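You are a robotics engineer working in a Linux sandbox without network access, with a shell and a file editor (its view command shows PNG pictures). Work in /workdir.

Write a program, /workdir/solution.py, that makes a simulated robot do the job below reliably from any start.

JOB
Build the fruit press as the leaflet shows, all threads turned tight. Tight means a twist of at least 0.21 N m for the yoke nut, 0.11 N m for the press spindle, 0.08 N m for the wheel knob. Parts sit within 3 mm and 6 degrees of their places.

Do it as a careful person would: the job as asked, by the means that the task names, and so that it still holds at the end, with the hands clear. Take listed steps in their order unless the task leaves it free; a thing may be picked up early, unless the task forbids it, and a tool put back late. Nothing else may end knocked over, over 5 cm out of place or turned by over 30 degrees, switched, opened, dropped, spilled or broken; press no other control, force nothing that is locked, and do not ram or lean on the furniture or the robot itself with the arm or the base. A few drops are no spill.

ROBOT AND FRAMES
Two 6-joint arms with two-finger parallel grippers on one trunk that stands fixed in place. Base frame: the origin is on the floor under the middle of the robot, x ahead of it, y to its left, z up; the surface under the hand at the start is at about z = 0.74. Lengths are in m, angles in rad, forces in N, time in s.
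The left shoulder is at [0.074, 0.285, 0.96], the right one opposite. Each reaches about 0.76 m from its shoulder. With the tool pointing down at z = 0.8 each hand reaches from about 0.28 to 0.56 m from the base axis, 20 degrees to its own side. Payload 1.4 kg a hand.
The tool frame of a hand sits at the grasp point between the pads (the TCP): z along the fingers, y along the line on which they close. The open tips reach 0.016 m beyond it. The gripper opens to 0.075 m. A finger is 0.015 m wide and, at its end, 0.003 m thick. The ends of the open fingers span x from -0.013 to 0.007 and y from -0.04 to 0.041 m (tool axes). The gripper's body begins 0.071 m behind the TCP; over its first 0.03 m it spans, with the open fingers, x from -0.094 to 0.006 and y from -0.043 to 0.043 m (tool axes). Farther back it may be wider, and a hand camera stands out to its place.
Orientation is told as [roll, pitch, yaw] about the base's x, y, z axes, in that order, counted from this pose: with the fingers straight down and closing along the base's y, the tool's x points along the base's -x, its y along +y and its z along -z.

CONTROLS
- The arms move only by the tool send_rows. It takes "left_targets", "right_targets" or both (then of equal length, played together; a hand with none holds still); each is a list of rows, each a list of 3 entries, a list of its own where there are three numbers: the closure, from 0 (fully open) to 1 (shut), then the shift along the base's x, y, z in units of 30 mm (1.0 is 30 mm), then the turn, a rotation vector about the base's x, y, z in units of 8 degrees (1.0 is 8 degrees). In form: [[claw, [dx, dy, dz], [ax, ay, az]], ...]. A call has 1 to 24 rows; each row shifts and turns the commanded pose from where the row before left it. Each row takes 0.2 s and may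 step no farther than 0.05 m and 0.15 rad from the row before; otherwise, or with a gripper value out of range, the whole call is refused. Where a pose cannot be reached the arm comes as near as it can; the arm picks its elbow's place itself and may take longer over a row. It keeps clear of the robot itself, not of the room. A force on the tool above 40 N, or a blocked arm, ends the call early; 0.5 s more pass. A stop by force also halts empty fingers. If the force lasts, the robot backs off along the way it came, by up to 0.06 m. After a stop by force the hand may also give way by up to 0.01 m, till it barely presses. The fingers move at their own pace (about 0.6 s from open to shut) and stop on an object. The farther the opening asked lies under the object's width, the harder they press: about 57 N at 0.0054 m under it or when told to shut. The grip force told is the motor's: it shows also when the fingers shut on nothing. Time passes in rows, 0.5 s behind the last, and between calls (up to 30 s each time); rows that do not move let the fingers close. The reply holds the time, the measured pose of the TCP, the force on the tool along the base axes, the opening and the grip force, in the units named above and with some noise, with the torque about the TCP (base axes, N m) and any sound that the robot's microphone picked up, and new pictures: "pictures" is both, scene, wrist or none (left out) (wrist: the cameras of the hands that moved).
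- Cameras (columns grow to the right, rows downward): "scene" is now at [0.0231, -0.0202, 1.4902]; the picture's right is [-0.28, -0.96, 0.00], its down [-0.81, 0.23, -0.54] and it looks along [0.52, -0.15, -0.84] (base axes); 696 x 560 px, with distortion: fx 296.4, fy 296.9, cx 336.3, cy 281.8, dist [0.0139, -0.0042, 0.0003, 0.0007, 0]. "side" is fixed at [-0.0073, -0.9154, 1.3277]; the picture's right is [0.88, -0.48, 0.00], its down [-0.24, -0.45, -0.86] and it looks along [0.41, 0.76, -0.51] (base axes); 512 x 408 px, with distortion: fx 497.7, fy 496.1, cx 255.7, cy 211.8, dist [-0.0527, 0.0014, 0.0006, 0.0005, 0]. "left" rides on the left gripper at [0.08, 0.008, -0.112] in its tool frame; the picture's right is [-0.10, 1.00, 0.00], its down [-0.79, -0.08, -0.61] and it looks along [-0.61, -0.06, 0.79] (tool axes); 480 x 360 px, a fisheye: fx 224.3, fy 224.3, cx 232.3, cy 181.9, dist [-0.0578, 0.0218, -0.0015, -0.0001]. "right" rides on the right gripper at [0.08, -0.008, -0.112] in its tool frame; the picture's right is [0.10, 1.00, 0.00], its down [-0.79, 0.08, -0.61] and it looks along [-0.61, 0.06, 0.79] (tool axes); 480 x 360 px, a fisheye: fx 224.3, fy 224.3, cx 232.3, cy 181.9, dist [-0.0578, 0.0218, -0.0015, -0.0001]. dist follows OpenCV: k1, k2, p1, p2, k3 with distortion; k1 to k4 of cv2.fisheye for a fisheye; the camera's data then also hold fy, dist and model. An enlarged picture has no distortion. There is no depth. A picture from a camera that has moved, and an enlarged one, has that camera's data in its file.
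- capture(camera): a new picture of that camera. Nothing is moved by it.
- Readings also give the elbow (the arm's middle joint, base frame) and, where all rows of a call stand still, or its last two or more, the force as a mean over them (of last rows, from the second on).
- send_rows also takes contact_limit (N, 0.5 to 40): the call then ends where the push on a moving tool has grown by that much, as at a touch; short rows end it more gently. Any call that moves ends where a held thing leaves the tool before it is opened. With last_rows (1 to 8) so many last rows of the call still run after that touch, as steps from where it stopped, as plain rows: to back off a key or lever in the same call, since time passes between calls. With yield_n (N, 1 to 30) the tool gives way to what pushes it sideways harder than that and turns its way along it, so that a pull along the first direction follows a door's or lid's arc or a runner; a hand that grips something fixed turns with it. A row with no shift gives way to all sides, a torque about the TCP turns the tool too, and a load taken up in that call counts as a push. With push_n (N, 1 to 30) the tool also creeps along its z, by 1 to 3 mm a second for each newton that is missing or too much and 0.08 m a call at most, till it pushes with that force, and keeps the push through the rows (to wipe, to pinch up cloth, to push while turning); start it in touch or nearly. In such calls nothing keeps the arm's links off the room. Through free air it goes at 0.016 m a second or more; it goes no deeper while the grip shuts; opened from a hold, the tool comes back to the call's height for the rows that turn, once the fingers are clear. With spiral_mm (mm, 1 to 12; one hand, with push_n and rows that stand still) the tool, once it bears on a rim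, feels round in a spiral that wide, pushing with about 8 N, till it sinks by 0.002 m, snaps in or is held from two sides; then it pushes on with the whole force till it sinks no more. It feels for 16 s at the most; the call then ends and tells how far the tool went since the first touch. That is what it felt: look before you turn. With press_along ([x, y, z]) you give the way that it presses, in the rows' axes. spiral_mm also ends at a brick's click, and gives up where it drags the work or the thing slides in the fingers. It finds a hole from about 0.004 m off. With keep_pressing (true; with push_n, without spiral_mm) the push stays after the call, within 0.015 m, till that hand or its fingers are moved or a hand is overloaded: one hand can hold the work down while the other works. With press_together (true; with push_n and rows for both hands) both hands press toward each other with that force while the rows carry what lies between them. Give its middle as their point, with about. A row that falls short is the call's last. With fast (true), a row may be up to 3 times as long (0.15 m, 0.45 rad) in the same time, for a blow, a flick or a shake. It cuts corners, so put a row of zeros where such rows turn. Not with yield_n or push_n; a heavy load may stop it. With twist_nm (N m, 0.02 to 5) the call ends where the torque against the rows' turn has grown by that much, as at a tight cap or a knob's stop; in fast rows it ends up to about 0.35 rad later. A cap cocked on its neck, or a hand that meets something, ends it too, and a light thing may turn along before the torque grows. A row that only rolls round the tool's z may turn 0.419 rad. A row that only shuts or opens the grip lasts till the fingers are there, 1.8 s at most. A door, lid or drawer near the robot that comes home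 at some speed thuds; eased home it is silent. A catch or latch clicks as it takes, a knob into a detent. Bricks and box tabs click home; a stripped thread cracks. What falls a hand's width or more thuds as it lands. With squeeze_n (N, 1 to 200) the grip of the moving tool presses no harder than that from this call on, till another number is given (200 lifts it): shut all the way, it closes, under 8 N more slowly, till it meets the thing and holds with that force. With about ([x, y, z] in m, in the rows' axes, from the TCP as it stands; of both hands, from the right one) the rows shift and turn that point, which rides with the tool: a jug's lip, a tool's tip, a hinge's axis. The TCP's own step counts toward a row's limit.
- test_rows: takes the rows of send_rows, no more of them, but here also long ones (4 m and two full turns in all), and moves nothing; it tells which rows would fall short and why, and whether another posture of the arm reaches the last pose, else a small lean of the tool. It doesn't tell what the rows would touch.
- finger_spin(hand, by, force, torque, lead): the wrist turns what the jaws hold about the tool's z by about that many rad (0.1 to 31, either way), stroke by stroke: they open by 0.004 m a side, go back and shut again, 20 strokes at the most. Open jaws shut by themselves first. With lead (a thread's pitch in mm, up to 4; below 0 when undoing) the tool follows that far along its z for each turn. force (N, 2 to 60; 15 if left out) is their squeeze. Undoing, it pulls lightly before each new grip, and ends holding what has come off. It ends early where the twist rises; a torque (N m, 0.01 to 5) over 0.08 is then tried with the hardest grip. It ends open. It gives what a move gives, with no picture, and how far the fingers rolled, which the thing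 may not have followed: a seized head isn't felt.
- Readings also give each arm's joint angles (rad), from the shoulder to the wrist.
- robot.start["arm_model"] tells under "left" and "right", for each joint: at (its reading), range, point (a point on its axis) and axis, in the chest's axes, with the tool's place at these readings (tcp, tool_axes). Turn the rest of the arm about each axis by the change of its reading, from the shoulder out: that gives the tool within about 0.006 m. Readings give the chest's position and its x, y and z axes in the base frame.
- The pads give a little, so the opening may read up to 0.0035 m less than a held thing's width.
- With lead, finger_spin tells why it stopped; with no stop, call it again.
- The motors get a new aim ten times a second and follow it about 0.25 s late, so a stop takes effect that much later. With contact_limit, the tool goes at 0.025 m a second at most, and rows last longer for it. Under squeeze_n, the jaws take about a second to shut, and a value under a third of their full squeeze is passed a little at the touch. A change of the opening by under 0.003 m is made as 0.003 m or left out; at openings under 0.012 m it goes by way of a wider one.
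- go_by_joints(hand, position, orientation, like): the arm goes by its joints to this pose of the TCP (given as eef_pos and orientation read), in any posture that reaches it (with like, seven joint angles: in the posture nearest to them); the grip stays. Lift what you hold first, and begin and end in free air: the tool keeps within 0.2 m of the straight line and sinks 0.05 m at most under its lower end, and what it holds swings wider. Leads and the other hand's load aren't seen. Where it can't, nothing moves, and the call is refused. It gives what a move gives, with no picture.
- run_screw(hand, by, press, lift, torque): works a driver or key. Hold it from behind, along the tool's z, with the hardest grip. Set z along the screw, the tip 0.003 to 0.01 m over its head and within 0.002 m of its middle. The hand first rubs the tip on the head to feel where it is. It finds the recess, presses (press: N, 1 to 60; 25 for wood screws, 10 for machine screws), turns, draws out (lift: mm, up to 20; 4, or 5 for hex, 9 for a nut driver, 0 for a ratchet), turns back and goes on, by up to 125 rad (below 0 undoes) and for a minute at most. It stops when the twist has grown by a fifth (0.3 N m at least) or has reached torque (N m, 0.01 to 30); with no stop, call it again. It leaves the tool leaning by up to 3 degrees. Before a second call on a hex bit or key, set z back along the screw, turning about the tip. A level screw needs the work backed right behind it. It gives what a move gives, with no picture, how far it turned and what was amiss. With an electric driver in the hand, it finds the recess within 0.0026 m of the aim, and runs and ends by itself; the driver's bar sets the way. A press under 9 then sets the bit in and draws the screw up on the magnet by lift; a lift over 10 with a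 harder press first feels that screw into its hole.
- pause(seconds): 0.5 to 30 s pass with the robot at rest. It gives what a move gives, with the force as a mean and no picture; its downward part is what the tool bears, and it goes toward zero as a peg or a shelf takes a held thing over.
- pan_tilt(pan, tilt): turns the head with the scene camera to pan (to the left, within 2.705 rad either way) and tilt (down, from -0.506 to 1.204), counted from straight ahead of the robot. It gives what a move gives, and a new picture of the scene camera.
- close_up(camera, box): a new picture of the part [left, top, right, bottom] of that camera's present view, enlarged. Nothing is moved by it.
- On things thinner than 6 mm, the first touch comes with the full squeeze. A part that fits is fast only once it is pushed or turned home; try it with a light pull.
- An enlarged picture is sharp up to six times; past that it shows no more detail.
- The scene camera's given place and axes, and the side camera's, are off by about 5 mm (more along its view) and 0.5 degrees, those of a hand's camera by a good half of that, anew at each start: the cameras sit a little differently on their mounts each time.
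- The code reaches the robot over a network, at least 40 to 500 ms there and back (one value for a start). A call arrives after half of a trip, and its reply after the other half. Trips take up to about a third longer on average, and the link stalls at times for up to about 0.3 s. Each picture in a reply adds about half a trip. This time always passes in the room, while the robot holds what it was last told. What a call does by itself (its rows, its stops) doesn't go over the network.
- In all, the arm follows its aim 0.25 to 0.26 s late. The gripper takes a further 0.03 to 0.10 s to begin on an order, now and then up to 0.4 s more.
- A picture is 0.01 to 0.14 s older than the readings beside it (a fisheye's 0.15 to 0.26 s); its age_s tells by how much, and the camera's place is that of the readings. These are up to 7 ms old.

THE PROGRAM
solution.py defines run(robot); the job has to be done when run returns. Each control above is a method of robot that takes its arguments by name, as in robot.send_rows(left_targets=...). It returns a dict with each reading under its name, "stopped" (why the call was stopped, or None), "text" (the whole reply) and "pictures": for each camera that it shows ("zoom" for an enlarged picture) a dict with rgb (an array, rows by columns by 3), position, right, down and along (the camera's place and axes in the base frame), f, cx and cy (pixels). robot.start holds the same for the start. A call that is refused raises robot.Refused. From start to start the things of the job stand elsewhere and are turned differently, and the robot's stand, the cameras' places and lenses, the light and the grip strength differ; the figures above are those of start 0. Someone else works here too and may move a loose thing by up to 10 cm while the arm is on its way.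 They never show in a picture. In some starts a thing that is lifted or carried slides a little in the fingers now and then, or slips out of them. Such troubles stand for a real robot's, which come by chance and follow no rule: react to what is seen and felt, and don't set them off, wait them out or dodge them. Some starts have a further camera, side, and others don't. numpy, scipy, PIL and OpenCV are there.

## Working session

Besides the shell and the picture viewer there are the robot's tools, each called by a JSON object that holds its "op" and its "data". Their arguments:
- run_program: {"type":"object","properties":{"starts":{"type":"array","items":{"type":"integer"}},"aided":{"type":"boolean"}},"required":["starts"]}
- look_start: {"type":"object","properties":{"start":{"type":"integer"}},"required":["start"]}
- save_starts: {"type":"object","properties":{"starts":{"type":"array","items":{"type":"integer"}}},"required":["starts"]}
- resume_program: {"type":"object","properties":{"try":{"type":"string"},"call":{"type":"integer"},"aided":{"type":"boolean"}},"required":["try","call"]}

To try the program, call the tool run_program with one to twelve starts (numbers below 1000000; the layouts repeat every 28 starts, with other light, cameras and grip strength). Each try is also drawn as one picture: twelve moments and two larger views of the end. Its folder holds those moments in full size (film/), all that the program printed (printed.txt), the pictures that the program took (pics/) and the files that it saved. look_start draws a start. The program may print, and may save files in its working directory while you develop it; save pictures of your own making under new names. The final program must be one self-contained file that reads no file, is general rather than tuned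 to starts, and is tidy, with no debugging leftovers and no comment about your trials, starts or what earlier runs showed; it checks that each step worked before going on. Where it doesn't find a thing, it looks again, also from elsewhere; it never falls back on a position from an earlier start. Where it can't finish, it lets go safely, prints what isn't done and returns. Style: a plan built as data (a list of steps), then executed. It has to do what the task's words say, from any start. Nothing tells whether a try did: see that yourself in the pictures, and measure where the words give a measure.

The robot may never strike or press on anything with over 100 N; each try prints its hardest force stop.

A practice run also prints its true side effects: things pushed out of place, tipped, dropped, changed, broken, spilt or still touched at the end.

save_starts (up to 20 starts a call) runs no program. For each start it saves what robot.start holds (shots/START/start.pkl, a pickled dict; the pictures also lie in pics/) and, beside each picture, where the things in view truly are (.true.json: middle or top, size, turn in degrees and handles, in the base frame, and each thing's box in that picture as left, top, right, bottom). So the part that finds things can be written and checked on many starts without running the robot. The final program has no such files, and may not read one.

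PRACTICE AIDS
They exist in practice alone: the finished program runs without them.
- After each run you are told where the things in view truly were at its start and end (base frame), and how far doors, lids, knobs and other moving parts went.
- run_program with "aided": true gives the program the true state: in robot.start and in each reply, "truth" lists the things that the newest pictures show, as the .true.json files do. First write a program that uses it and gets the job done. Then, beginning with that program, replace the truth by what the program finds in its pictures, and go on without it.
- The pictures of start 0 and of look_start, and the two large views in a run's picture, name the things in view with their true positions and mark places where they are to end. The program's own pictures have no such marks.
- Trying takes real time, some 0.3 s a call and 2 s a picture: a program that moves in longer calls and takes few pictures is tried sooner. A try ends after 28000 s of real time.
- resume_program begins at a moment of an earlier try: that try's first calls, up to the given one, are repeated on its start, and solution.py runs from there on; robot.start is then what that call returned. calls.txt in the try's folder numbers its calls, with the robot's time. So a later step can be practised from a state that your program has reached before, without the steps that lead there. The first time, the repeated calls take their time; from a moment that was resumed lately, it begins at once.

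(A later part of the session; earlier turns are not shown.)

View /workdir/runs/034_start30/film.png

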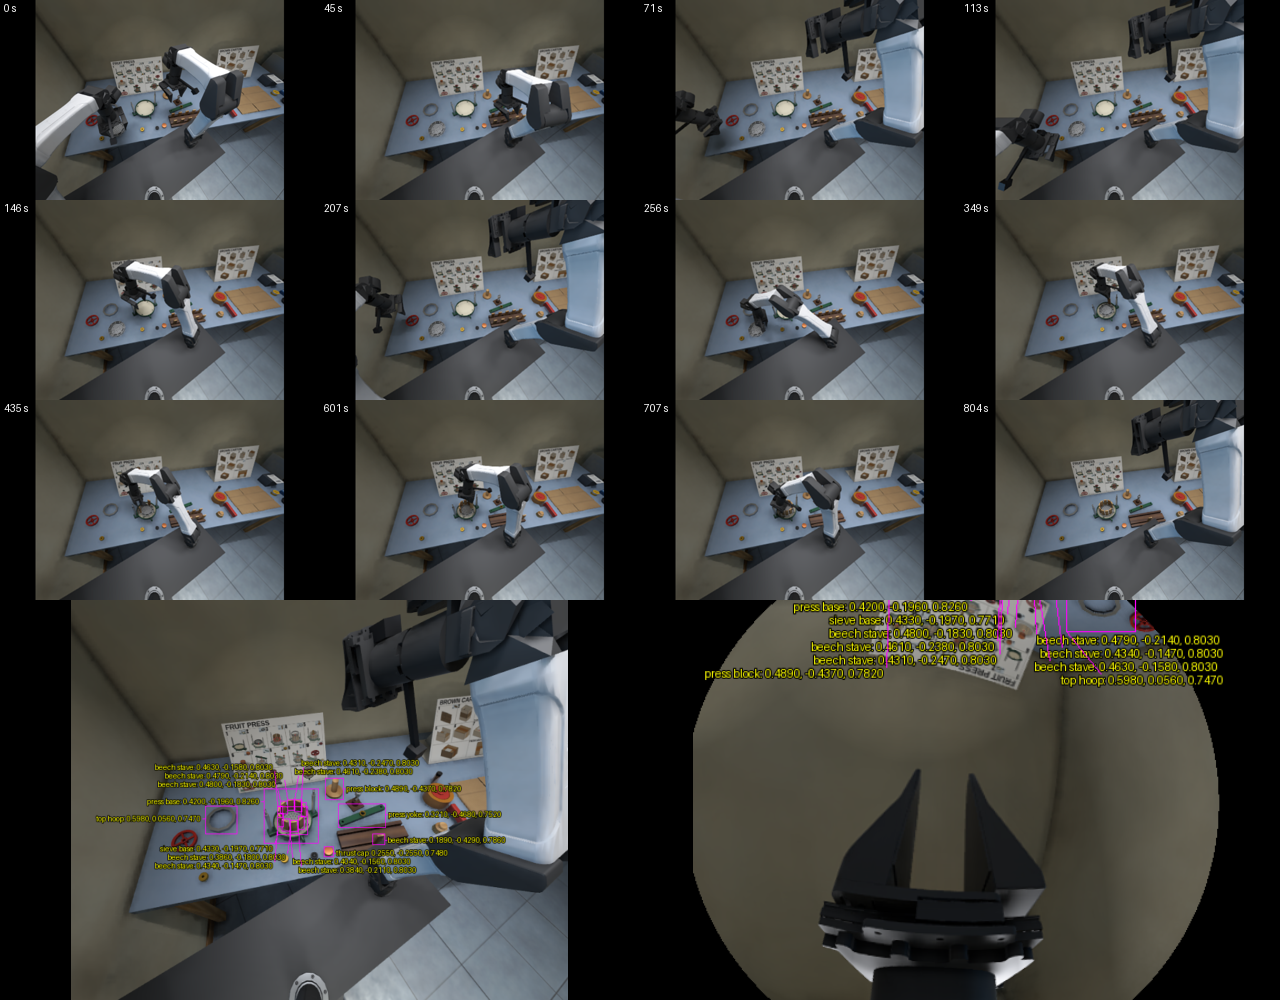

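```bash
cd /workdir; grep -E "^\[(4[0-3]|9[56]|28[0-4]|37[01]|379|38[56]|391|396)\]" runs/034_start30/log.txt | cut -c1-250 | grep -v STATE | head -40; grep -E "^\[(12[4-9]|13[0-9]|14[0-6])\]" runs/034_start30/log.txt | cut -c1-200 | head -40; grep -l test_rows runs/*/solution.py | head
```

```text
[40] TEXT None left hand out of reach, approached as far as the arm can: row 9 (row 9: the arm would meet the robot's body; short by 0.006 m and 0.017 rad)
[40]  l rows12 z224 lag (0.0 0.0 0.0) (0.0 0.0 0.0) F (0 0 1) M (-0.03 -0.01 0.00) w70.0
[41]  LOOK l corr (-0.1 2.1 -2.4) (0.1 0.0 0.5) sieve:205/62/54 wheel:151/54/41 base:30/33/23 nut:26/62/58 0.2s
[42]  LOOK l corr (-0.5 -0.0 0.1) (0.2 0.1 0.0) sieve:244/60/57 wheel:206/57/38 base:31/25/15 nut:30/67/60 0.2s
[43] TEXT None left hand out of reach, approached as far as the arm can: row 1 (row 1: the arm would meet the robot's body; short by 0.006 m and 0.0 rad)
[95]  LOOK l corr (-0.4 -0.2 0.1) (-0.0 0.1 -0.1) sieve:609/64/63 wheel:271/70/65 nut:52/82/76 hoop:40/69/47 0.2s
[96] TEXT None left hand out of reach, approached as far as the arm can: row 6 (row 6: the arm would meet the robot's body; short by 0.006 m and 0.017 rad)
[96]  l rows9 z224 lag (0.0 0.0 0.0) (0.0 0.0 0.0) F (1 0 1) M (-0.02 0.00 0.01) w70.0
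[280]  r rows23 z182 lag (0.7 -0.6 0.0) (0.0 -0.3 -0.5) F (-0 0 1) M (0.00 -0.01 -0.03) w27.9
[281]  LOOK r corr (1.2 -0.7 -0.0) (-0.1 -0.2 -0.3) rack:409/78/77 yoke:198/90/88 block:131/94/92 holder:112/83/76 0.2s
[282]  LOOK r corr (-0.3 0.4 0.2) (0.2 0.1 0.0) rack:612/78/77(0.1 -0.1 0.0) 3:30/87/83(0.1 -0.1 0.0) yoke:395/96/90 1:130/66/64 0.2s
[283] TEXT None right hand out of reach, approached as far as the arm can: row 6 (row 6: the arm would meet the robot's body; short by 0.004 m and 0.017 rad)
[283]  r rows11 z125 lag (0.0 0.0 0.0) (0.0 0.0 0.0) F (-0 -0 1) M (0.00 0.01 -0.02) w27.9
[284] TEXT None right hand out of reach, approached as far as the arm can: row 6 (row 6: the arm would meet the robot's body; short by 0.003 m and 0.0 rad)
[284] NOTE mishap the right arm falls short
[284] CARRY stave 7 right tilt 10/10 gaps 10/10 cost 1.9 to sieve (-50 0 3)
[370]  LOOK r corr (-0.3 0.2 0.9) (0.1 0.2 0.0) rack:654/90/89(0.3 -0.6 0.0) 3:29/79/77(0.2 0.1 -0.0) yoke:395/95/88 0.1s
[371] TEXT None right hand out of reach, approached as far as the arm can: row 8 (row 8: the arm would meet the robot's body; short by 0.005 m and 0.017 rad)
[371] NOTE mishap the right arm falls short
[371] CARRY stave 3 right tilt 20/20 gaps 10/10 cost 9.4 to rack (28 110 8)
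[379] TEXT None right hand out of reach, approached as far as the arm can: row 3 (row 3: the arm would meet the robot's body; short by 0.008 m and 0.0 rad)
[379] NOTE mishap the right arm falls short
[379] CARRY stave 3 right tilt 20/20 gaps 10/10 cost 9.7 to rack (28 -110 8)
[385] TEXT None right hand out of reach, approached as far as the arm can: row 10 (row 10: the arm would meet the robot's body; short by 0.003 m and 0.0 rad)
[385]  r rows11 z125 lag (0.0 0.0 0.0) (0.0 0.0 0.0) F (0 1 0) M (0.01 0.00 -0.04) w28.1
[386] TEXT None right hand out of reach, approached as far as the arm can: row 4 (row 4: the arm would meet the robot's body; short by 0.004 m and 0.017 rad)
[386] NOTE mishap the right arm falls short
[386] CARRY stave 3 right tilt 20/20 gaps 10/10 cost 10.3 to rack (28 -55 8)
[391] TEXT None right hand out of reach, approached as far as the arm can: row 7 (row 7: the arm would meet the robot's body; short by 0.004 m and 0.017 rad)
[391] NOTE mishap the right arm falls short
[391] CARRY stave 3 right tilt 20/20 gaps 10/10 cost 9.4 to rack (28 0 8)
[396] TEXT None right hand out of reach, approached as far as the arm can: row 7 (row 7: the arm would meet the robot's body; short by 0.004 m and 0.017 rad)
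[396] NOTE mishap the right arm falls short
[396] CARRY stave 3 right tilt 20/20 gaps 10/10 cost 10.2 to rack (28 -55 8)
[124]  LOOK l corr (-0.3 -0.2 -0.6) (0.0 0.1 -0.1) wheel:372/69/64 sieve:306/73/71 hoop:222/80/75 0.1s
[124] missing ['thrust cap']
[124] STATE prepared ee4cc8f6ccec call 122 t 206.8
[124] STEP stand the base where the hands reach over it
[124] PULL (-40.0 0.5 0.0)
[124] STATE pull ee4cc8f6ccec call 122 t 206.8
[125]  l rows12 z551 lag (-3.2 2.2 4.2) (-0.2 -0.7 0.2) F (1 0 1) M (0.01 -0.03 0.02) w70.0
[126]  r rows22 z64 lag (-1.6 0.3 -0.8) (-0.1 0.5 0.1) F (-0 -1 1) M (0.02 0.03 0.00) w24.5
[127]  LOOK r corr (0.7 0.1 0.7) (0.2 -0.4 -0.1) base:693/76/71 sieve:267/38/26 hoop:165/72/62 rack:108/2/0 0.2s
[128]  LOOK r corr (0.0 -0.1 -0.0) (-0.2 0.0 -0.0) base:976/73/67(-0.2 0.4 0.0) sieve:350/42/30 hoop:277/80/64 0.2s
[129]  r rows12 z60 lag (-1.3 -0.6 -0.3) (0.1 0.4 -0.0) F (-1 -0 1) M (-0.01 0.05 -0.01) w24.5
[130]  r rows5 z41 lag (-2.2 -0.9 -0.1) (0.1 0.2 -0.2) F (1 -1 4) M (0.03 0.03 0.03) w24.5
[131]  r rows1 z43 lag (1.5 -0.3 2.4) (-0.7 -0.2 1.1) F (-0 -0 6) M (0.09 0.04 0.33) w4.9
[132]  r rows3 z44 lag (12.0 0.9 0.9) (0.4 -2.0 0.7) F (8 -0 -4) M (0.06 0.20 0.22) w4.9
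[133]  r rows2 z44 lag (14.7 1.1 0.9) (0.4 -2.9 0.7) F (10 -1 -8) M (0.08 0.14 0.11) w4.9
[134]  r rows2 z44 lag (14.7 1.2 0.8) (0.4 -2.7 0.7) F (12 -1 -7) M (0.02 0.12 0.07) w4.9
[135]  r rows2 z44 lag (14.6 1.7 0.9) (0.5 -2.8 0.6) F (14 -1 -9) M (-0.05 0.14 0.08) w4.9
[136]  r rows2 z44 lag (12.7 1.8 0.6) (0.7 -2.6 0.6) F (13 -0 -7) M (-0.04 -0.03 0.04) w4.9
[137]  r rows2 z44 lag (14.0 2.5 0.6) (0.7 -2.3 0.5) F (15 -0 -9) M (0.16 0.01 0.09) w4.9
[138]  r rows2 z43 lag (10.1 2.3 -0.1) (0.6 -1.9 0.3) F (16 0 -7) M (0.00 -0.05 0.04) w4.9
[139]  r rows2 z43 lag (7.6 2.3 -0.5) (0.7 -1.3 0.1) F (14 -0 -5) M (0.02 -0.15 0.02) w4.9
[140]  r rows2 z43 lag (6.5 2.2 0.1) (0.8 -1.4 -0.0) F (15 -0 -6) M (-0.02 -0.14 0.02) w4.9
[141] TEXT stopped in row 2 (right hand): the arm was blocked; the commanded pose is now the measured one stopped in row 2 (right hand): the arm was blocked; the commanded pose is now the measured one
[143]  r rows1 z45 lag (0.0 0.0 0.1) (0.0 -0.0 0.0) F (3 -1 1) M (0.02 0.15 -0.05) w4.7
[144]  r rows1 z45 lag (-0.7 0.5 0.0) (0.1 0.2 0.0) F (1 0 0) M (-0.02 -0.06 -0.01) w24.7
[145]  r rows5 z64 lag (-5.9 -1.2 -1.4) (-0.5 2.0 -0.0) F (0 -1 -0) M (-0.01 -0.06 -0.01) w24.7
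[146]  LOOK r corr (1.0 0.3 0.3) (-0.1 0.0 -0.3) base:926/75/70(5.4 -2.2 0.0) hoop:292/84/75 sieve:210/28/14 wheel:45/67/65 0.3s
[146] STEP lay the sieve in the dish
[146] CARRY sieve right tilt 0/0 gaps 10/10 cost 1.2 to press base (0 0 22)
[146] STATE carry fae7cc4fa5bb call 145 t 244.8
runs/003_start0/solution.py
```

```bash
cd /workdir; grep -E "found|FOUND|fingers" runs/034_start30/log.txt | cut -c1-120 | head -30; grep -E "LOOK" runs/034_start30/log.txt | cut -c1-170 | head -48 | awk 'NR<=14 || NR%3==0'; ls runs/034_start30/pics | head -12; ls runs/034_start30/finds | head -3; cat dev/s2.py
```

```text
[2] fingers left True (-82.2 5.9 111.5)
[5] fingers right True (-79.5 -4.4 110.6)
[11] found press base (470 -194 826) tilt 0 None
[11] found rack (241 -386 752) tilt 0 None
[11] found sieve (420 67 749) tilt 0 None
[11] found hoop (611 61 747) tilt 0 None
[11] found press block (501 -438 782) tilt 0 None
[11] found yoke (330 -468 752) tilt 0 None
[11] found holder (393 -479 757) tilt 0 None
[11] found hand wheel (584 214 746) tilt 0 None
[11] found first nut (319 -96 748) tilt 0 None
[11] found second nut (404 180 748) tilt 0 None
[11] found knob (275 -198 747) tilt 0 None
[166] FOUND rack (224 -436 752) tilt 0 None
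[166] FOUND sieve (415 55 749) tilt 0 None
[166] FOUND thrust cap (264 -253 748) tilt 0 None
[13]  LOOK r corr (10.6 5.6 -0.8) (1.8 2.2 2.3) rack:277/68/20 base:234/70/68 yoke:199/92/91 sieve:136/59/56 0.3s
[15]  LOOK r corr (-0.5 0.5 -0.4) (0.2 0.1 -0.1) rack:273/64/8 sieve:261/53/47 yoke:186/90/89 base:185/63/55 0.2s
[17]  LOOK r corr (5.8 -3.2 -1.6) (-1.1 -0.3 -0.1) sieve:456/65/63 base:311/65/61 rack:243/53/5 hoop:148/85/82 0.3s
[19]  LOOK r corr (2.3 6.7 -0.6) (0.9 -0.4 -0.4) rack:272/56/6 yoke:175/88/81 base:114/64/63 block:104/91/88 0.2s
[20]  LOOK r corr (-0.3 -0.3 -1.1) (0.2 -0.0 0.0) rack:245/78/10 yoke:170/93/83 holder:110/89/88 spindle:78/51/48 0.2s
[22]  LOOK r corr (-0.3 -0.3 -0.4) (-0.1 0.2 0.1) base:310/71/67 yoke:103/85/70 rack:73/36/11 2:55/65/58 0.2s
[23]  LOOK r corr (-0.4 0.2 -0.6) (0.2 0.1 0.2) yoke:132/84/70 rack:98/48/12 base:81/75/70 2:72/69/63 0.2s
[25]  LOOK r corr (3.3 -1.1 0.1) (-0.5 -0.8 0.2) sieve:325/59/55 rack:250/68/17 wheel:113/59/56 yoke:100/86/83 0.2s
[26]  LOOK r corr (-0.4 -0.3 -0.6) (-0.1 -0.0 0.0) rack:330/72/14 sieve:175/65/60 yoke:98/87/85 10:77/63/57 0.2s
[28]  LOOK r corr (0.9 -1.6 1.6) (-0.5 -0.2 -0.0) rack:324/67/14 yoke:167/90/85 block:107/93/93 base:94/50/33 0.2s
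[29]  LOOK r corr (-0.1 -0.6 -0.4) (-0.0 -0.0 0.0) rack:371/73/16 yoke:154/91/80 9:79/78/66 3:76/76/73 0.2s
[31]  LOOK r corr (-0.3 -0.8 0.4) (-0.4 0.1 0.1) sieve:318/55/50 base:287/65/59 rack:191/51/10 yoke:67/83/63 0.2s
[32]  LOOK r corr (0.1 -0.1 -0.1) (-0.0 -0.0 -0.1) sieve:390/56/54 rack:191/41/5 base:159/66/52 6:76/2/2 0.2s
[35]  LOOK l corr (10.0 3.3 -2.0) (1.9 0.9 -0.4) sieve:391/62/55 wheel:180/64/56 base:141/74/67 rack:123/46/26 0.3s
[37]  LOOK l corr (3.5 7.3 1.4) (0.5 0.1 -0.2) sieve:551/58/55 base:315/69/57 rack:193/54/17 yoke:126/78/70 0.3s
[42]  LOOK l corr (-0.5 -0.0 0.1) (0.2 0.1 0.0) sieve:244/60/57 wheel:206/57/38 base:31/25/15 nut:30/67/60 0.2s
[52]  LOOK r corr (0.8 -0.5 -0.1) (-0.1 -0.1 0.0) base:388/68/68 rack:338/64/12 yoke:199/88/82 holder:111/84/78 0.2s
[56]  LOOK r corr (-0.2 -0.2 -0.5) (-0.1 0.1 -0.0) rack:366/67/15 base:299/72/62 yoke:164/94/93 block:134/91/89 0.2s
[61]  LOOK r corr (0.5 -0.4 0.9) (-0.2 0.0 -0.0) base:380/66/63 sieve:356/60/56 rack:178/40/3 hoop:127/57/49 0.2s
[66]  LOOK l corr (-0.3 -0.2 -1.2) (0.1 0.1 0.0) sieve:596/61/60 hoop:130/64/47 rack:93/25/5 base:48/70/60 0.2s
[71]  LOOK l corr (1.7 -1.7 0.4) (-0.3 -0.3 0.2) sieve:384/63/57 base:129/74/67 hoop:127/71/58 nut:30/75/70 0.1s
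[76]  LOOK r corr (-0.3 -0.0 -0.1) (0.0 0.1 -0.1) yoke:262/94/90 holder:147/85/81 rack:143/77/17 block:134/90/88 0.2s
[81]  LOOK r corr (0.8 -0.2 0.4) (-0.1 -0.0 0.0) sieve:388/63/61 base:386/70/65 rack:209/52/13 yoke:201/85/84 0.3s
[85]  LOOK r corr (-0.2 -0.4 -0.5) (-0.1 0.0 -0.1) base:527/78/75 sieve:442/68/63 block:177/94/92 wheel:173/72/62 0.2s
[91]  LOOK l corr (1.4 1.2 -1.2) (0.7 -0.3 -0.3) sieve:576/64/63 base:255/66/61 hoop:174/85/74 rack:144/54/12 0.3s
[95]  LOOK l corr (-0.4 -0.2 0.1) (-0.0 0.1 -0.1) sieve:609/64/63 wheel:271/70/65 nut:52/82/76 hoop:40/69/47 0.2s
000_left.json
000_left.png
000_right.json
000_right.png
000_scene.json
000_scene.png
000_side.json
000_side.png
002_zoom.json
002_zoom.png
006_zoom.json
006_zoom.png
0020.pkl
0023.pkl
0026.pkl
from wrap import *
class Fake:
    def __init__(s,d):
        s.full=loadpic(sorted(glob.glob(d+'/pics/*_scene.png'))[-1]); s.z=[p for p in map(loadpic,sorted(glob.glob(d+'/pics/*zoom.png'))) if p['position'][2]>1.4]; s.i=0; s.boxes=[]
    def capture(s,camera): return {'pictures':{'scene':s.full}}
def survey(d):
    R=Fake(d); w=World(); H=Head(R,w)
    def enl(whole,points): H.v=H._view(stitched(R.z)); return H.v
    H.enlarged=enl; fits=[]; f0=w.fit; w.fit=lambda *a,**k:(fits.append(f0(*a,**k)),fits[-1])[1]
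    H.survey(); del w.fit; return w,H,fits[-1],R
def topmap(w,k=2):
    T=w.terrain(); im=cv2.applyColorMap(np.clip(np.sqrt(T.heights/800.)*255,0,255).astype('uint8'),cv2.COLORMAP_JET)
    im[(np.kron(w.spare>0,np.ones((5,5)))>0)&(T.heights==0)]=(200,200,200)
    return im[::-1,::-1][::k,::k].copy()
def dumpw(w,s):
    class P(pickle.Pickler):
        def persistent_id(s,o): return o.name if isinstance(o,Kind) else None
    for t in w.things: t.sighting=None
    os.makedirs('/workdir/worlds',exist_ok=True)
    with gzip.open(f'/workdir/worlds/{s}.pkl','wb',1) as f: P(f).dump(w)
if __name__=='__main__':
  for d in sys.argv[1:]:
    t0=time.time(); w,H,F,R=survey('../runs/'+d); s=int(d.split('start')[1]); errs=[]
    names={'press base':w.base,'sieve base':w.sieve,'top hoop':w.hoop,'press block':w.block,'thrust cap':w.cap,'press yoke':w.yoke}
    for t in truth(s%28):
        th=names.get(t['name'])
        if th and th.located: errs.append(np.round((th.middle[:2]-t['centre'][:2])*1000).astype(int).tolist())
    print(s,round(time.time()-t0),'missing',[t.name for t in w.things if not t.located],' '.join(f'{t.name.split()[-1][:4]}{t.sighting.match*100:.0f}' for t in w.things[:13] if t.sighting),'err',np.abs(errs-np.mean(errs,0)).max().round())
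    cv2.imwrite(f'../v/s{s}.png',draw(F,1)); cv2.imwrite(f'../v/m{s}.png',topmap(w,3)); dumpw(w,s)
```

```bash
cd /workdir; wc -l src/*.py; ls dev; ls runs | tail -12
```

```text
   185 src/a_geometry.py
   194 src/b_solids.py
   133 src/c_parts.py
   290 src/d_vision.py
   106 src/e_survey.py
   384 src/f_world.py
    63 src/g_head.py
   303 src/h_arm.py
   403 src/i_planner.py
   506 src/j_job.py
    55 src/k_plan.py
  2622 total
O0.pkl
__pycache__
allplan.sh
allsurvey.sh
ba.py
ba1.pkl
c1.py
c2.py
cal.pkl
cam.py
crop.py
d1.py
d2.py
d3.py
d4.py
dims.py
drop.py
e1.py
e1_0.pkl
e1_1.pkl
e1_2.pkl
e1_3.pkl
e2.py
e3.py
e4.py
e_.py
ed.py
f1.py
f2.py
f3.py
fd.py
g1.py
g2.py
g3.py
g4.py
g5.py
h1.py
kin.py
lib.py
log.txt
lt.py
mont_path.py
ov
ov.py
p1.py
p2.py
p3.py
q1.py
q2.py
q3.py
q4.py
q5.py
q6.py
q7.py
q8.py
q9.py
refit.py
s1.py
s2.py
shapes_p.py
sm.py
sol_full.py
sol_mix.py
t1.py
t2.py
t3.py
tmpq.py
truthw.py
w1.py
wrap.py
xscrew.py
xscrew2.py
zoom.py
032_start0
032_start13
032_start2
032_start3
033_start0
033_start12
033_start2
033_start7
034_start30
034_start33
034_start35
034_start36
```

```bash
cd /workdir; cat src/a_geometry.py src/b_solids.py src/c_parts.py
```

```text
"""Builds the fruit press of the leaflet with a two-armed robot.

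Every part has a solid model whose edges are fitted to the pictures. The head camera finds the parts; the hand
cameras measure where a hand truly is, how a part lies in it and where it has to go. The job is a list of steps
(see make_plan); each step is checked before the next one begins.

Hand frame: origin at the grasp point, x away from the hand's camera, y along the closing line, z up the fingers.
"""
import contextlib
import functools
import itertools
from dataclasses import dataclass

import cv2
import numpy as np
from scipy.optimize import linear_sum_assignment
from scipy.spatial import ConvexHull
from scipy.spatial.transform import Rotation

MM = 0.001
DEG = np.pi / 180
UP = np.array([0.0, 0.0, 1.0])
TABLE_Z = 0.74
HANDS = ('left', 'right')

inv = np.linalg.inv
norm = np.linalg.norm


class Failed(Exception):
    """Something that the job needs did not work."""


# ---------------------------------------------------------------- poses

def rx(a):
    c, s = np.cos(a), np.sin(a)
    return np.array([[1, 0, 0], [0, c, -s], [0, s, c]])


def ry(a):
    c, s = np.cos(a), np.sin(a)
    return np.array([[c, 0, s], [0, 1, 0], [-s, 0, c]])


def rz(a):
    c, s = np.cos(a), np.sin(a)
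    return np.array([[c, -s, 0], [s, c, 0], [0, 0, 1]])


def rexp(vector):
    return cv2.Rodrigues(np.array(vector, float))[0]


def rlog(R):
    return Rotation.from_matrix(R).as_rotvec()


def pose(p=(0, 0, 0), R=None):
    T = np.eye(4)
    T[:3, 3] = p
    if R is not None:
        T[:3, :3] = R
    return T


def flat(x, y, yaw=0.0, z=TABLE_Z):
    return pose((x, y, z), rz(yaw))


def shifted(T, by):
    return pose(T[:3, 3] + by, T[:3, :3])


def raised(T, by):
    return shifted(T, UP * by)


def apply(T, points):
    return np.asarray(points, float) @ T[:3, :3].T + T[:3, 3]


def offset(twist):
    return pose(twist[:3], rexp(twist[3:]))


def twist_of(T):
    return np.r_[T[:3, 3], rlog(T[:3, :3])]


def adjoint(T):
    """Turns a small twist in the frame T into one in the frame that T is given in."""
    R = T[:3, :3]
    return np.block([[R, np.cross(T[:3, 3], R.T).T], [np.zeros((3, 3)), R]])


def blend(A, B, share):
    turn = rlog(B[:3, :3] @ A[:3, :3].T)
    return pose(A[:3, 3] + share * (B[:3, 3] - A[:3, 3]), rexp(share * turn) @ A[:3, :3])


def yaw_of(T):
    return np.arctan2(T[1, 0] - T[0, 1], T[0, 0] + T[1, 1])


def tilt_of(T):
    return np.arccos(np.clip(T[2, 2], -1, 1))


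def wrap(angle, period=2 * np.pi):
    return (angle + period / 2) % period - period / 2


def heading(angle):
    return np.array([np.cos(angle), np.sin(angle), 0.0])


def bearing(vector):
    return np.arctan2(vector[1], vector[0])


# ---------------------------------------------------------------- arm kinematics
# Joints, alike for both arms: azimuth, shoulder, elbow, wrist pitch, wrist side tilt, roll.

SHOULDER = {'left': np.array([0.06, 0.3, 0.96]), 'right': np.array([0.06, -0.3, 0.96])}
WRIST = np.array([0.044, 0.0, 0.1663])
UPPER_ARM, FOREARM, FOREARM_BEND, WRIST_LINK = 0.264, np.hypot(0.245, 0.06), np.arctan2(0.245, 0.06), 0.074
STRAIGHT_ELBOW = np.pi / 2 - FOREARM_BEND
JOINT_LOW = np.array([-2.58, -1.5359, STRAIGHT_ELBOW + 0.3, -1.5359, -1.5359, -2.0595])
JOINT_HIGH = np.array([2.58, 2.0595, 3.0543, 1.5359, 1.5359, 2.0595])
BENDING = np.array([0, -0.5, 1, -0.5, 0, 0])        # how the elbow bends under a steady hand


def chain(hand, q):
    """The hand's pose, and a point on and the direction of each joint's axis."""
    turn, pitch = rz(q[0]), q[1] + q[2] + q[3] - np.pi
    shoulder = SHOULDER[hand] + turn @ [0.02, 0, 0]
    elbow = shoulder + turn @ ry(q[1]) @ UP * UPPER_ARM
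    knuckle = elbow + turn @ ry(q[1] + q[2] - STRAIGHT_ELBOW) @ UP * FOREARM
    link = turn @ ry(pitch)
    wrist = knuckle - link[:, 2] * WRIST_LINK
    R = link @ rx(q[4]) @ rz(q[5])
    points = np.array([SHOULDER[hand], shoulder, elbow, knuckle, wrist, wrist])
    axes = np.array([UP, turn[:, 1], turn[:, 1], turn[:, 1], link[:, 0], R[:, 2]])
    return pose(wrist - R @ WRIST, R), points, axes


def forward(hand, q):
    return chain(hand, q)[0]


def jacobian(hand, q):
    """How the grasp point moves and the hand turns with each joint, in the base's axes."""
    T, points, axes = chain(hand, q)
    return np.vstack([np.cross(axes, T[:3, 3] - points).T, axes.T])


def inverse(hand, T):
    """Joint angles for one or many poses of the hand; beyond the arm's length the elbow comes out bent backwards."""
    wrist = T[..., :3, 3] + T[..., :3, :3] @ WRIST - SHOULDER[hand]
    azimuth = np.arctan2(wrist[..., 1], wrist[..., 0])
    c, s = np.cos(azimuth)[..., None], np.sin(azimuth)[..., None]
    outward, across = c * T[..., 0, :3] + s * T[..., 1, :3], c * T[..., 1, :3] - s * T[..., 0, :3]
    pitch = np.arctan2(outward[..., 2], T[..., 2, 2])
    x = np.hypot(wrist[..., 0], wrist[..., 1]) - 0.02 + WRIST_LINK * np.sin(pitch)
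    z = wrist[..., 2] + WRIST_LINK * np.cos(pitch)
    cosine = (x * x + z * z - UPPER_ARM ** 2 - FOREARM ** 2) / (2 * UPPER_ARM * FOREARM)
    bend = np.arccos(np.clip(cosine, -1, 1)) - np.sqrt(np.maximum(2 * cosine - 2, 0))
    shoulder = np.arctan2(x, z) - np.arctan2(FOREARM * np.sin(bend), UPPER_ARM + FOREARM * np.cos(bend))
    elbow = bend + STRAIGHT_ELBOW
    return np.stack([azimuth, shoulder, elbow, pitch + np.pi - shoulder - elbow,
                     -np.arcsin(np.clip(across[..., 2], -1, 1)), np.arctan2(across[..., 0], across[..., 1])], -1)


def joint_room(q):
    """How far the nearest joint is from its end (rad); 0.1 rad also stand for 0.01 m that the arm can still stretch."""
    bend, least = q[..., 2] - STRAIGHT_ELBOW, JOINT_LOW[2] - STRAIGHT_ELBOW
    stretch = (UPPER_ARM + FOREARM) / 8 * (bend * np.abs(bend) - least ** 2)
    return np.minimum(np.minimum(q - JOINT_LOW + [0, 0, 9, 0, 0, 0], JOINT_HIGH - q).min(-1), 10 * stretch)


def within_reach(q, straighter=0.0):
    """The nearest joint angles that the arm can take, if the elbow may be that much straighter than otherwise."""
    low = JOINT_LOW - [0, 0, straighter, 0, 0, 0]
    return np.clip(q + BENDING * np.maximum(0, low[2] - q[..., 2:3]), low, JOINT_HIGH)

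# ---------------------------------------------------------------- solid models (given in mm, kept in m)

EDGE_STEP = 1.2 * MM


def polygon(corners, apothem, phase=0.0):
    """A regular polygon; one of its sides faces the direction phase."""
    angles = phase + (np.arange(corners) + 0.5) * 2 * np.pi / corners
    return np.c_[np.cos(angles), np.sin(angles)] * apothem / np.cos(np.pi / corners)


def rectangle(length, width):
    return np.array([[1, 1], [-1, 1], [-1, -1], [1, -1]]) * [length / 2, width / 2]


def at(x=0.0, y=0.0, z=0.0, R=None):
    return pose(np.array([x, y, z]) * MM, R)


def line_points(a, b):
    count = max(1, int(norm(b - a) / EDGE_STEP))
    points = a + np.outer((np.arange(count) + 0.5) / count, b - a)
    return np.c_[points, np.tile((b - a) / norm(b - a), (count, 1))]


def outline_points(outline, z):
    if np.isscalar(outline):
        count = max(12, int(2 * np.pi * outline / EDGE_STEP))
        angles = np.arange(count) * 2 * np.pi / count
        c, s = np.cos(angles), np.sin(angles)
        return np.c_[outline * c, outline * s, np.full(count, z), -s, c, np.zeros(count)]
    corners = np.c_[outline, np.full(len(outline), z)]
    return np.vstack([line_points(a, b) for a, b in zip(corners, np.roll(corners, -1, 0))])


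def side_planes(outline, inscribed):
    if np.isscalar(outline):
        corners = 12 if outline < 10 * MM else 32
        outline = polygon(corners, outline * (np.cos(np.pi / corners) if inscribed else 1))
    along = np.roll(outline, -1, 0) - outline
    normals = np.c_[along[:, 1], -along[:, 0]] / norm(along, axis=1, keepdims=True)
    return np.c_[normals, np.zeros(len(outline)), -(normals * outline).sum(1)]


@dataclass
class Solid:
    """A convex body less an optional convex hole, both as planes (n, d) with n.p + d < 0 inside."""
    planes: np.ndarray
    hole: np.ndarray
    edges: np.ndarray        # rows of a point and a direction, on edges that show in pictures
    skin: np.ndarray         # points on its surface
    barrel: tuple = None     # ends and radius of a round side, whose outline depends on the view

    def __post_init__(self):
        self.centre = (self.skin.min(0) + self.skin.max(0)) / 2
        self.radius = norm(self.skin - self.centre, axis=1).max()

    def mark(self, radius, places):
        """Adds the edges of round holes that only need to be seen."""
        rim = outline_points(radius * MM, 0)
        self.edges = np.vstack([self.edges] + [np.c_[apply(place, rim[:, :3]), rim[:, 3:]] for place in places])

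    def moved(self, T):
        edges = np.c_[apply(T, self.edges[:, :3]), self.edges[:, 3:] @ T[:3, :3].T]
        return Solid(self.planes @ inv(T), None if self.hole is None else self.hole @ inv(T), edges,
                     apply(T, self.skin), self.barrel and (*apply(T, self.barrel[:2]), self.barrel[2]))

    def depth(self, points):
        """About how deep the points lie inside; below zero outside."""
        depth = -(points @ self.planes[:, :3].T + self.planes[:, 3]).max(1)
        return depth if self.hole is None else np.minimum(depth, (points @ self.hole[:, :3].T + self.hole[:, 3]).max(1))

    def heights(self, T, x, y):
        """With the solid at T: the height of its top over the points (x, y), or -inf where it is not."""
        def sides(planes):
            planes = planes @ inv(T)
            return x[..., None] * planes[:, 0] + y[..., None] * planes[:, 1] + planes[:, 3], planes[:, 2]
        level, slope = sides(self.planes)
        z = -level / np.where(np.abs(slope) < 1e-6, 1e-6, slope)
        top = np.where(slope > -1e-6, z, np.inf).min(-1)
        there = top > np.where(slope <= -1e-6, z, -np.inf).max(-1)
        if self.hole is not None and abs(T[2, 2]) > 0.99:
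            level, slope = sides(self.hole)
            there &= (level + np.where(there, top, 0)[..., None] * slope).max(-1) > 0
        return np.where(there, top, -np.inf)

    def hides(self, points, eye):
        """Which of the points it hides from the eye."""
        def span(planes, margin):
            start = points @ planes[:, :3].T + planes[:, 3] + margin
            rate = planes[:, :3] @ eye + planes[:, 3] + margin - start
            crossing = -start / np.where(np.abs(rate) < 1e-9, 1e-9, rate)
            return (np.where(rate <= -1e-9, crossing, 0).max(1).clip(0),
                    np.where(rate > -1e-9, crossing, 1).min(1).clip(max=1))
        enter, leave = span(self.planes, 0.15 * MM)
        inside = (leave - enter).clip(0)
        if self.hole is not None:
            hole_enter, hole_leave = span(self.hole, -0.15 * MM)
            inside -= (np.minimum(leave, hole_leave) - np.maximum(enter, hole_enter)).clip(0)
        return inside * norm(points - eye, axis=1) > 0.1 * MM


def prism(outline, z0, z1, hole=None, place=None, show='tbsTBS'):
    """An upright prism of a polygon or a circle (its radius).

    show names the edges to look for in pictures: top, bottom and side, in capitals those of the hole."""
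    z0, z1 = z0 * MM, z1 * MM
    edges, skin, barrel = [np.zeros((0, 6))], [], None
    for shape, letters in ((outline, 'tbs'), (hole, 'TBS')):
        if shape is None:
            continue
        shape = shape * MM
        edges += [outline_points(shape, z) for z, letter in zip((z1, z0), letters) if letter in show]
        skin += [outline_points(shape, z)[::3, :3] for z in np.linspace(z0, z1, 2 + int((z1 - z0) / 0.006))]
        if letters[2] in show and not np.isscalar(shape):
            edges += [line_points(np.r_[corner, z0], np.r_[corner, z1]) for corner in shape]
        elif letters[2] == 's' and 's' in show:
            barrel = (UP * z0, UP * z1, shape)
    planes = np.vstack([side_planes(outline * MM, True), [0, 0, 1, -z1], [0, 0, -1, z0]])
    solid = Solid(planes, None if hole is None else side_planes(hole * MM, False), np.vstack(edges), np.vstack(skin),
                  barrel)
    return solid if place is None else solid.moved(place)


def hull(corners):
    """The convex hull of the corners, with no edges to look for."""
    corners = np.array(corners, float) * MM
    planes = np.unique(ConvexHull(corners).equations.round(7), axis=0)
    skin = np.vstack([line_points(a, b)[::4, :3] for a, b in itertools.combinations(corners, 2)] + [corners])
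    skin = skin[(skin @ planes[:, :3].T + planes[:, 3]).max(1) > -0.2 * MM]
    skin = skin[np.unique((skin / 0.004).round(), axis=0, return_index=True)[1]]
    return Solid(planes, None, np.zeros((0, 6)), np.vstack([skin, corners]))


def wire(corners):
    """A line through the corners that shows in pictures and hides nothing."""
    edges = np.vstack([line_points(a * MM, b * MM) for a, b in zip(corners, corners[1:])])
    return Solid(np.array([[0.0, 0, 0, 1]]), None, edges, edges[:, :3])


class Shape:
    """A rigid union of solids, with its origin in the middle of its foot.

    evidence: the share of its edges that a picture has to show, in all and in the direction that shows worst."""

    def __init__(self, solids, evidence=(0.48, 0.36)):
        self.solids, self.evidence = solids, evidence
        self.edges = np.vstack([solid.edges for solid in solids])
        self.skin = np.vstack([solid.skin for solid in solids])
        self.centre = (self.skin.min(0) + self.skin.max(0)) / 2
        self.radius = norm(self.skin - self.centre, axis=1).max()
        self.height = self.skin[:, 2].max()

    def cloud(self, step):
        """Points all over its surface, about that far apart."""
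        grid = np.stack(np.meshgrid(*map(np.arange, self.skin.min(0) + 1e-4, self.skin.max(0), [step] * 3)), -1)
        grid = grid.reshape(-1, 3)
        depth = np.max([solid.depth(grid) for solid in self.solids], 0)
        points = np.vstack([self.skin[::-1], grid[(depth > 0) & (depth < step)]])
        return points[np.unique((points / step * 1.3).round(), axis=0, return_index=True)[1]]

    def lying(self, R):
        """The pose in which it lies on the ground, turned by R, with its middle over the origin."""
        skin = self.skin @ R.T
        return pose(-np.r_[(R @ self.centre)[:2], skin[:, 2].min()], R)

    def edges_from(self, eye):
        rows = [self.edges]
        for low, high, radius in (solid.barrel for solid in self.solids if solid.barrel):
            axis = (high - low) / norm(high - low)
            toward = eye - low - axis * np.dot(eye - low, axis)
            cosine = radius / max(norm(toward), 1e-9)
            if cosine < 0.7:
                toward /= norm(toward)
                for side in (-1, 1):
                    out = radius * (cosine * toward + side * np.sqrt(1 - cosine ** 2) * np.cross(axis, toward))
                    rows.append(line_points(low + out, high + out))
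        return np.vstack(rows)

    def hides(self, points, eye):
        rays = points - eye
        rays /= norm(rays, axis=1, keepdims=True)
        hidden = np.zeros(len(points), bool)

        def passing(thing, among):
            toward = thing.centre - eye
            return among[toward @ toward - (rays[among] @ toward) ** 2 < thing.radius ** 2]
        near = passing(self, np.arange(len(points)))
        for solid in self.solids if len(near) else ():
            some = passing(solid, near[~hidden[near]])
            if len(some):
                hidden[some] = solid.hides(points[some], eye)
        return hidden


# ---------------------------------------------------------------- the parts (mm)

POST_X, POST_SHOULDER, STUD_TOP, DISH_FLOOR = 94.2, 142.0, 172.0, 22.0
SIEVE_FLOOR, SIEVE_TOP, STAVE_RING, STAVE_LENGTH = 3.0, 18.0, 50.0, 76.0
HOOP_SKIRT, BLOCK_TOP, CAP_SOCKET, CAP_HEIGHT, YOKE_TOP, BUSH_TOP = 12.0, 84.0, 13.5, 17.0, 16.0, 24.0
THREAD_FOOT, HEX_FOOT, HEX_TOP, SQUARE_TOP, SPINDLE_TOP, WHEEL_TOP = 33.5, 64.2, 82.5, 94.8, 108.0, 13.0
RACK_FLOOR, HOLDER_FLOOR, NUT_SEAT = 8.0, 7.5, POST_SHOULDER + YOKE_TOP
NUT_LEAD_IN, SPINDLE_LEAD_IN, KNOB_LEAD_IN = 6.0, 3.7, 5.0

# log(red / green) and log(blue / green), less the table's; how far they may stray; how pale they may get
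COLOURS = {'table': (0, 0, 0.12, 0), 'cream': (0.14, -0.23, 0.07, 0.7), 'steel': (0.12, -0.13, 0.05, 0.8),
           'green': (-0.42, -0.25, 0.2, 0.5), 'wood': (0.41, -0.52, 0.11, 0.55), 'brown': (0.42, -0.33, 0.12, 0.6),
           'copper': (0.62, -0.55, 0.14, 0.4), 'brass': (0.32, -1.1, 0.17, 0.35), 'red': (1.4, -0.3, 0.3, 0.45),
           'black': (0.1, -0.1, 0.12, 0.7)}


def around(count, place, phase=0.0):
    """Copies of a place, evenly turned about z."""
    return [at(R=rz(phase + 2 * np.pi * k / count)) @ place for k in range(count)]


def base_shape():
    """Which of its two like sides bears the spout is left open."""
    solids = [prism(79.8, 18.5, 33, 75.1, show='tT'), prism(75.1, 3, DISH_FLOOR, show='t')]
    solids += [prism(rectangle(4.4, 11), DISH_FLOOR, 25.6, place=place, show='tb')
               for place in around(4, at(64.4), np.pi / 4)]
    for side in around(2, at()):
        solids += [prism(5, 0, 22, place=side @ at(0, -80, 17, rx(np.pi / 2)), show=''),
                   prism(rectangle(31.4, 28.5), 0, 20.8, place=side @ at(93.7), show='tb'),
                   prism(7.4, 20.8, POST_SHOULDER, place=side @ at(POST_X)),
                   prism(3.8, POST_SHOULDER, STUD_TOP, place=side @ at(POST_X), show='ts')]
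    return Shape(solids)


def sieve_shape():
    side = np.array([[45.6, 12.4], [54.4, 12.4]])
    wedge = np.vstack([side, (side * [1, -1] @ rz(np.pi / 5)[:2, :2].T)[::-1]])
    walls = ((57.4, 55.9, SIEVE_TOP, 'tbsT'), (55.9, 54.4, 16.4, 'T'), (45.6, 44.1, 16.4, 'tb'), (44.1, 42.6, SIEVE_TOP, 'tTBS'))
    return Shape([prism(60.4, 0, SIEVE_FLOOR, show='t')]
                 + [prism(polygon(10, outer), SIEVE_FLOOR, top, polygon(10, inner), show=show)
                    for outer, inner, top, show in walls]
                 + [prism(wedge, SIEVE_FLOOR, 17, place=place, show='t') for place in around(10, at())])


def rack_shape():
    return Shape([prism(rectangle(95.7, 272.4), 0, RACK_FLOOR, show='b'),
                  prism(rectangle(46.5, 272.4), RACK_FLOOR, 23.7, show='ts')]
                 + [prism(rectangle(14.9, 272.4), RACK_FLOOR, 23.7, place=place, show='ts')
                    for place in around(2, at(40.4))])


def yoke_shape():
    bar = prism(rectangle(214.3, 26), 0, YOKE_TOP)
    bar.mark(4.4, around(2, at(POST_X, z=YOKE_TOP)))
    return Shape([bar, prism(12.6, YOKE_TOP, BUSH_TOP, 8.8, show='tbsT')])


def spindle_shape():
    return Shape([prism(5.8, 0, THREAD_FOOT, show='bs'), prism(6.9, THREAD_FOOT, HEX_FOOT, show='s'),
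                  prism(polygon(6, 10.8), HEX_FOOT, HEX_TOP), prism(rectangle(9, 9), HEX_TOP, SQUARE_TOP),
                  prism(2.4, SQUARE_TOP, SPINDLE_TOP)])


def wheel_shape():
    return Shape([prism(46.3, 1.5, WHEEL_TOP, 38.1), prism(rectangle(20, 20), 0, WHEEL_TOP, rectangle(11.2, 11.2))]
                 + [prism(rectangle(28, 7.2), 2.9, 9.5, place=place, show='tb') for place in around(4, at(24))])


def collared_shape(collar, collar_height, hole, *solids, evidence):
    """A round part whose underside has a collar around a hole."""
    foot = prism(collar, 0, collar_height)
    foot.mark(hole, [at()])
    return Shape([foot, *solids], evidence)


def pinch(x, y, z, axis_deg, width):
    """A place for the pads: a frame between them whose y is the closing line, and the width there."""
    return at(x, y, z, rz((axis_deg - 90) * DEG)), width * MM


@dataclass(eq=False)
class Kind:
    """What is known of a part before it is seen."""
    name: str
    shape: Shape
    colours: tuple
    looks: int               # turns about z at which it looks the same; 0 where it is round
    folds: int               # turns about z at which it fits the hand and its place
    pinches: tuple = ()
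    twins: int = 1           # further turns at which it looks much the same
    rests: tuple = ()        # how else than upright it may lie on the table
    makeshifts: tuple = ()   # pinches that only do for bringing it to where it is taken anew
    topples: bool = False    # whether it stands badly on the bare table
    leans: tuple = ()        # how it may lean on other things after a fall

    @property
    def flips(self):
        return any(R[2, 2] < -0.9 for R in self.rests)


ANY_WAY_UP = (ry(np.pi / 2), ry(np.pi))
BASE = Kind('base', base_shape(), ('cream', 'green', 'steel'), 2, 2,
            tuple(pinch(*77.5 * heading(angle * DEG)[:2], 31, angle, 4.7) for angle in range(30, 151, 10)), 2)
SIEVE = Kind('sieve', sieve_shape(), ('steel',), 10, 10, (pinch(STAVE_RING, 0, 11, 0, 14.8), pinch(STAVE_RING, 0, 14, 0, 14.8)))
STAVE = Kind('stave', Shape([prism(rectangle(7.8, 23.6), 0, STAVE_LENGTH)], (0.48, 0.3)), ('wood',), 2, 2,
             (pinch(0, 0, 70, 0, 8),), rests=(ry(np.pi / 2), rx(np.pi / 2)),
             makeshifts=(*(pinch(x, 0, 68, 90, 23.6) for x in (0, 4, 6.5)), *(pinch(0, y, 68, 0, 8) for y in (8, 14))),
             topples=True, leans=tuple(turn(lean * DEG) for turn in (ry, rx) for lean in (72, 50, 25)))
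HOOP = Kind('hoop', Shape([prism(polygon(10, 58.4), HOOP_SKIRT, 14.9, polygon(10, 45.6), show='tTB'),
                           prism(polygon(10, 58.4), 0, HOOP_SKIRT, polygon(10, 55), show='bs')]),
            ('steel',), 10, 10, (pinch(52.2, 0, 13, 0, 12.7),))
BLOCK = Kind('block', Shape([prism(40.1, 0, 13.5), prism(13.8, 13.5, BLOCK_TOP)]), ('wood',), 0, 24,
             (pinch(0, 0, 76, 0, 27.6),), rests=(ry(110.5 * DEG),))
CAP = Kind('cap', collared_shape(17.2, CAP_HEIGHT, 14.8, evidence=(0.48, 0.36)), ('copper',), 0, 24,
           (pinch(0, 0, 12, 0, 34.2),), rests=ANY_WAY_UP, makeshifts=(pinch(0, 0, 5, 0, 34.2),))
YOKE = Kind('yoke', yoke_shape(), ('green', 'brass'), 2, 2, (pinch(0, 0, 11, 90, 26),), rests=(rx(np.pi / 2),),
            makeshifts=(*(pinch(0, 0, z, 0, 25.2) for z in (23, 26)), *(pinch(x, 0, 12, 90, 26) for x in (28, 45))))
NUT = Kind('nut', collared_shape(8.1, 4, 4.5, prism(14.4, 4, 15.4, 4.4, show='tbsT'), evidence=(0.41, 0.31)), ('brass',), 0, 24,
           (pinch(0, 0, 10.5, 0, 29.4),), rests=ANY_WAY_UP, makeshifts=(pinch(0, 0, 5, 0, 29.4),))
SPINDLE = Kind('spindle', spindle_shape(), ('steel',), 2, 6, (pinch(0, 0, 75, 0, 21.6),), 12, (ry(85.5 * DEG),),
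               (pinch(0, 0, 75, 30, 23.5),), topples=True)
WHEEL = Kind('wheel', wheel_shape(), ('red',), 4, 4, (pinch(29.8, 29.8, 11, 45, 8.6),))
KNOB = Kind('knob', collared_shape(8, 2.3, 3, prism(13.4, 2.3, 14.6), evidence=(0.34, 0.25)),
            ('black',), 0, 24, (pinch(0, 0, 10.5, 0, 26.4),), rests=ANY_WAY_UP, makeshifts=(pinch(0, 0, 4.3, 0, 26.4),))
RACK = Kind('rack', rack_shape(), ('brown', 'wood'), 2, 2)
HOLDER = Kind('holder', Shape([prism(rectangle(59.2, 59.2), 0, HOLDER_FLOOR, show='tb'),
                               prism(15.7, HOLDER_FLOOR, 33.4, 6.4, show='tbsT')]), ('brown',), 4, 4)

LEAST_MATCH = {BASE: 0.45, RACK: 0.5, SIEVE: 0.5, HOOP: 0.6, BLOCK: 0.7, YOKE: 0.7, HOLDER: 0.5, WHEEL: 0.48, CAP: 0.78,
               NUT: 0.62, KNOB: 0.66, STAVE: 0.7, SPINDLE: 0.6}      # share of edges that have to be in a picture
RACK_SLOTS = [at(row, 55 * k, RACK_FLOOR) for row in (-28.1, 28.1) for k in range(-2, 3)]
```

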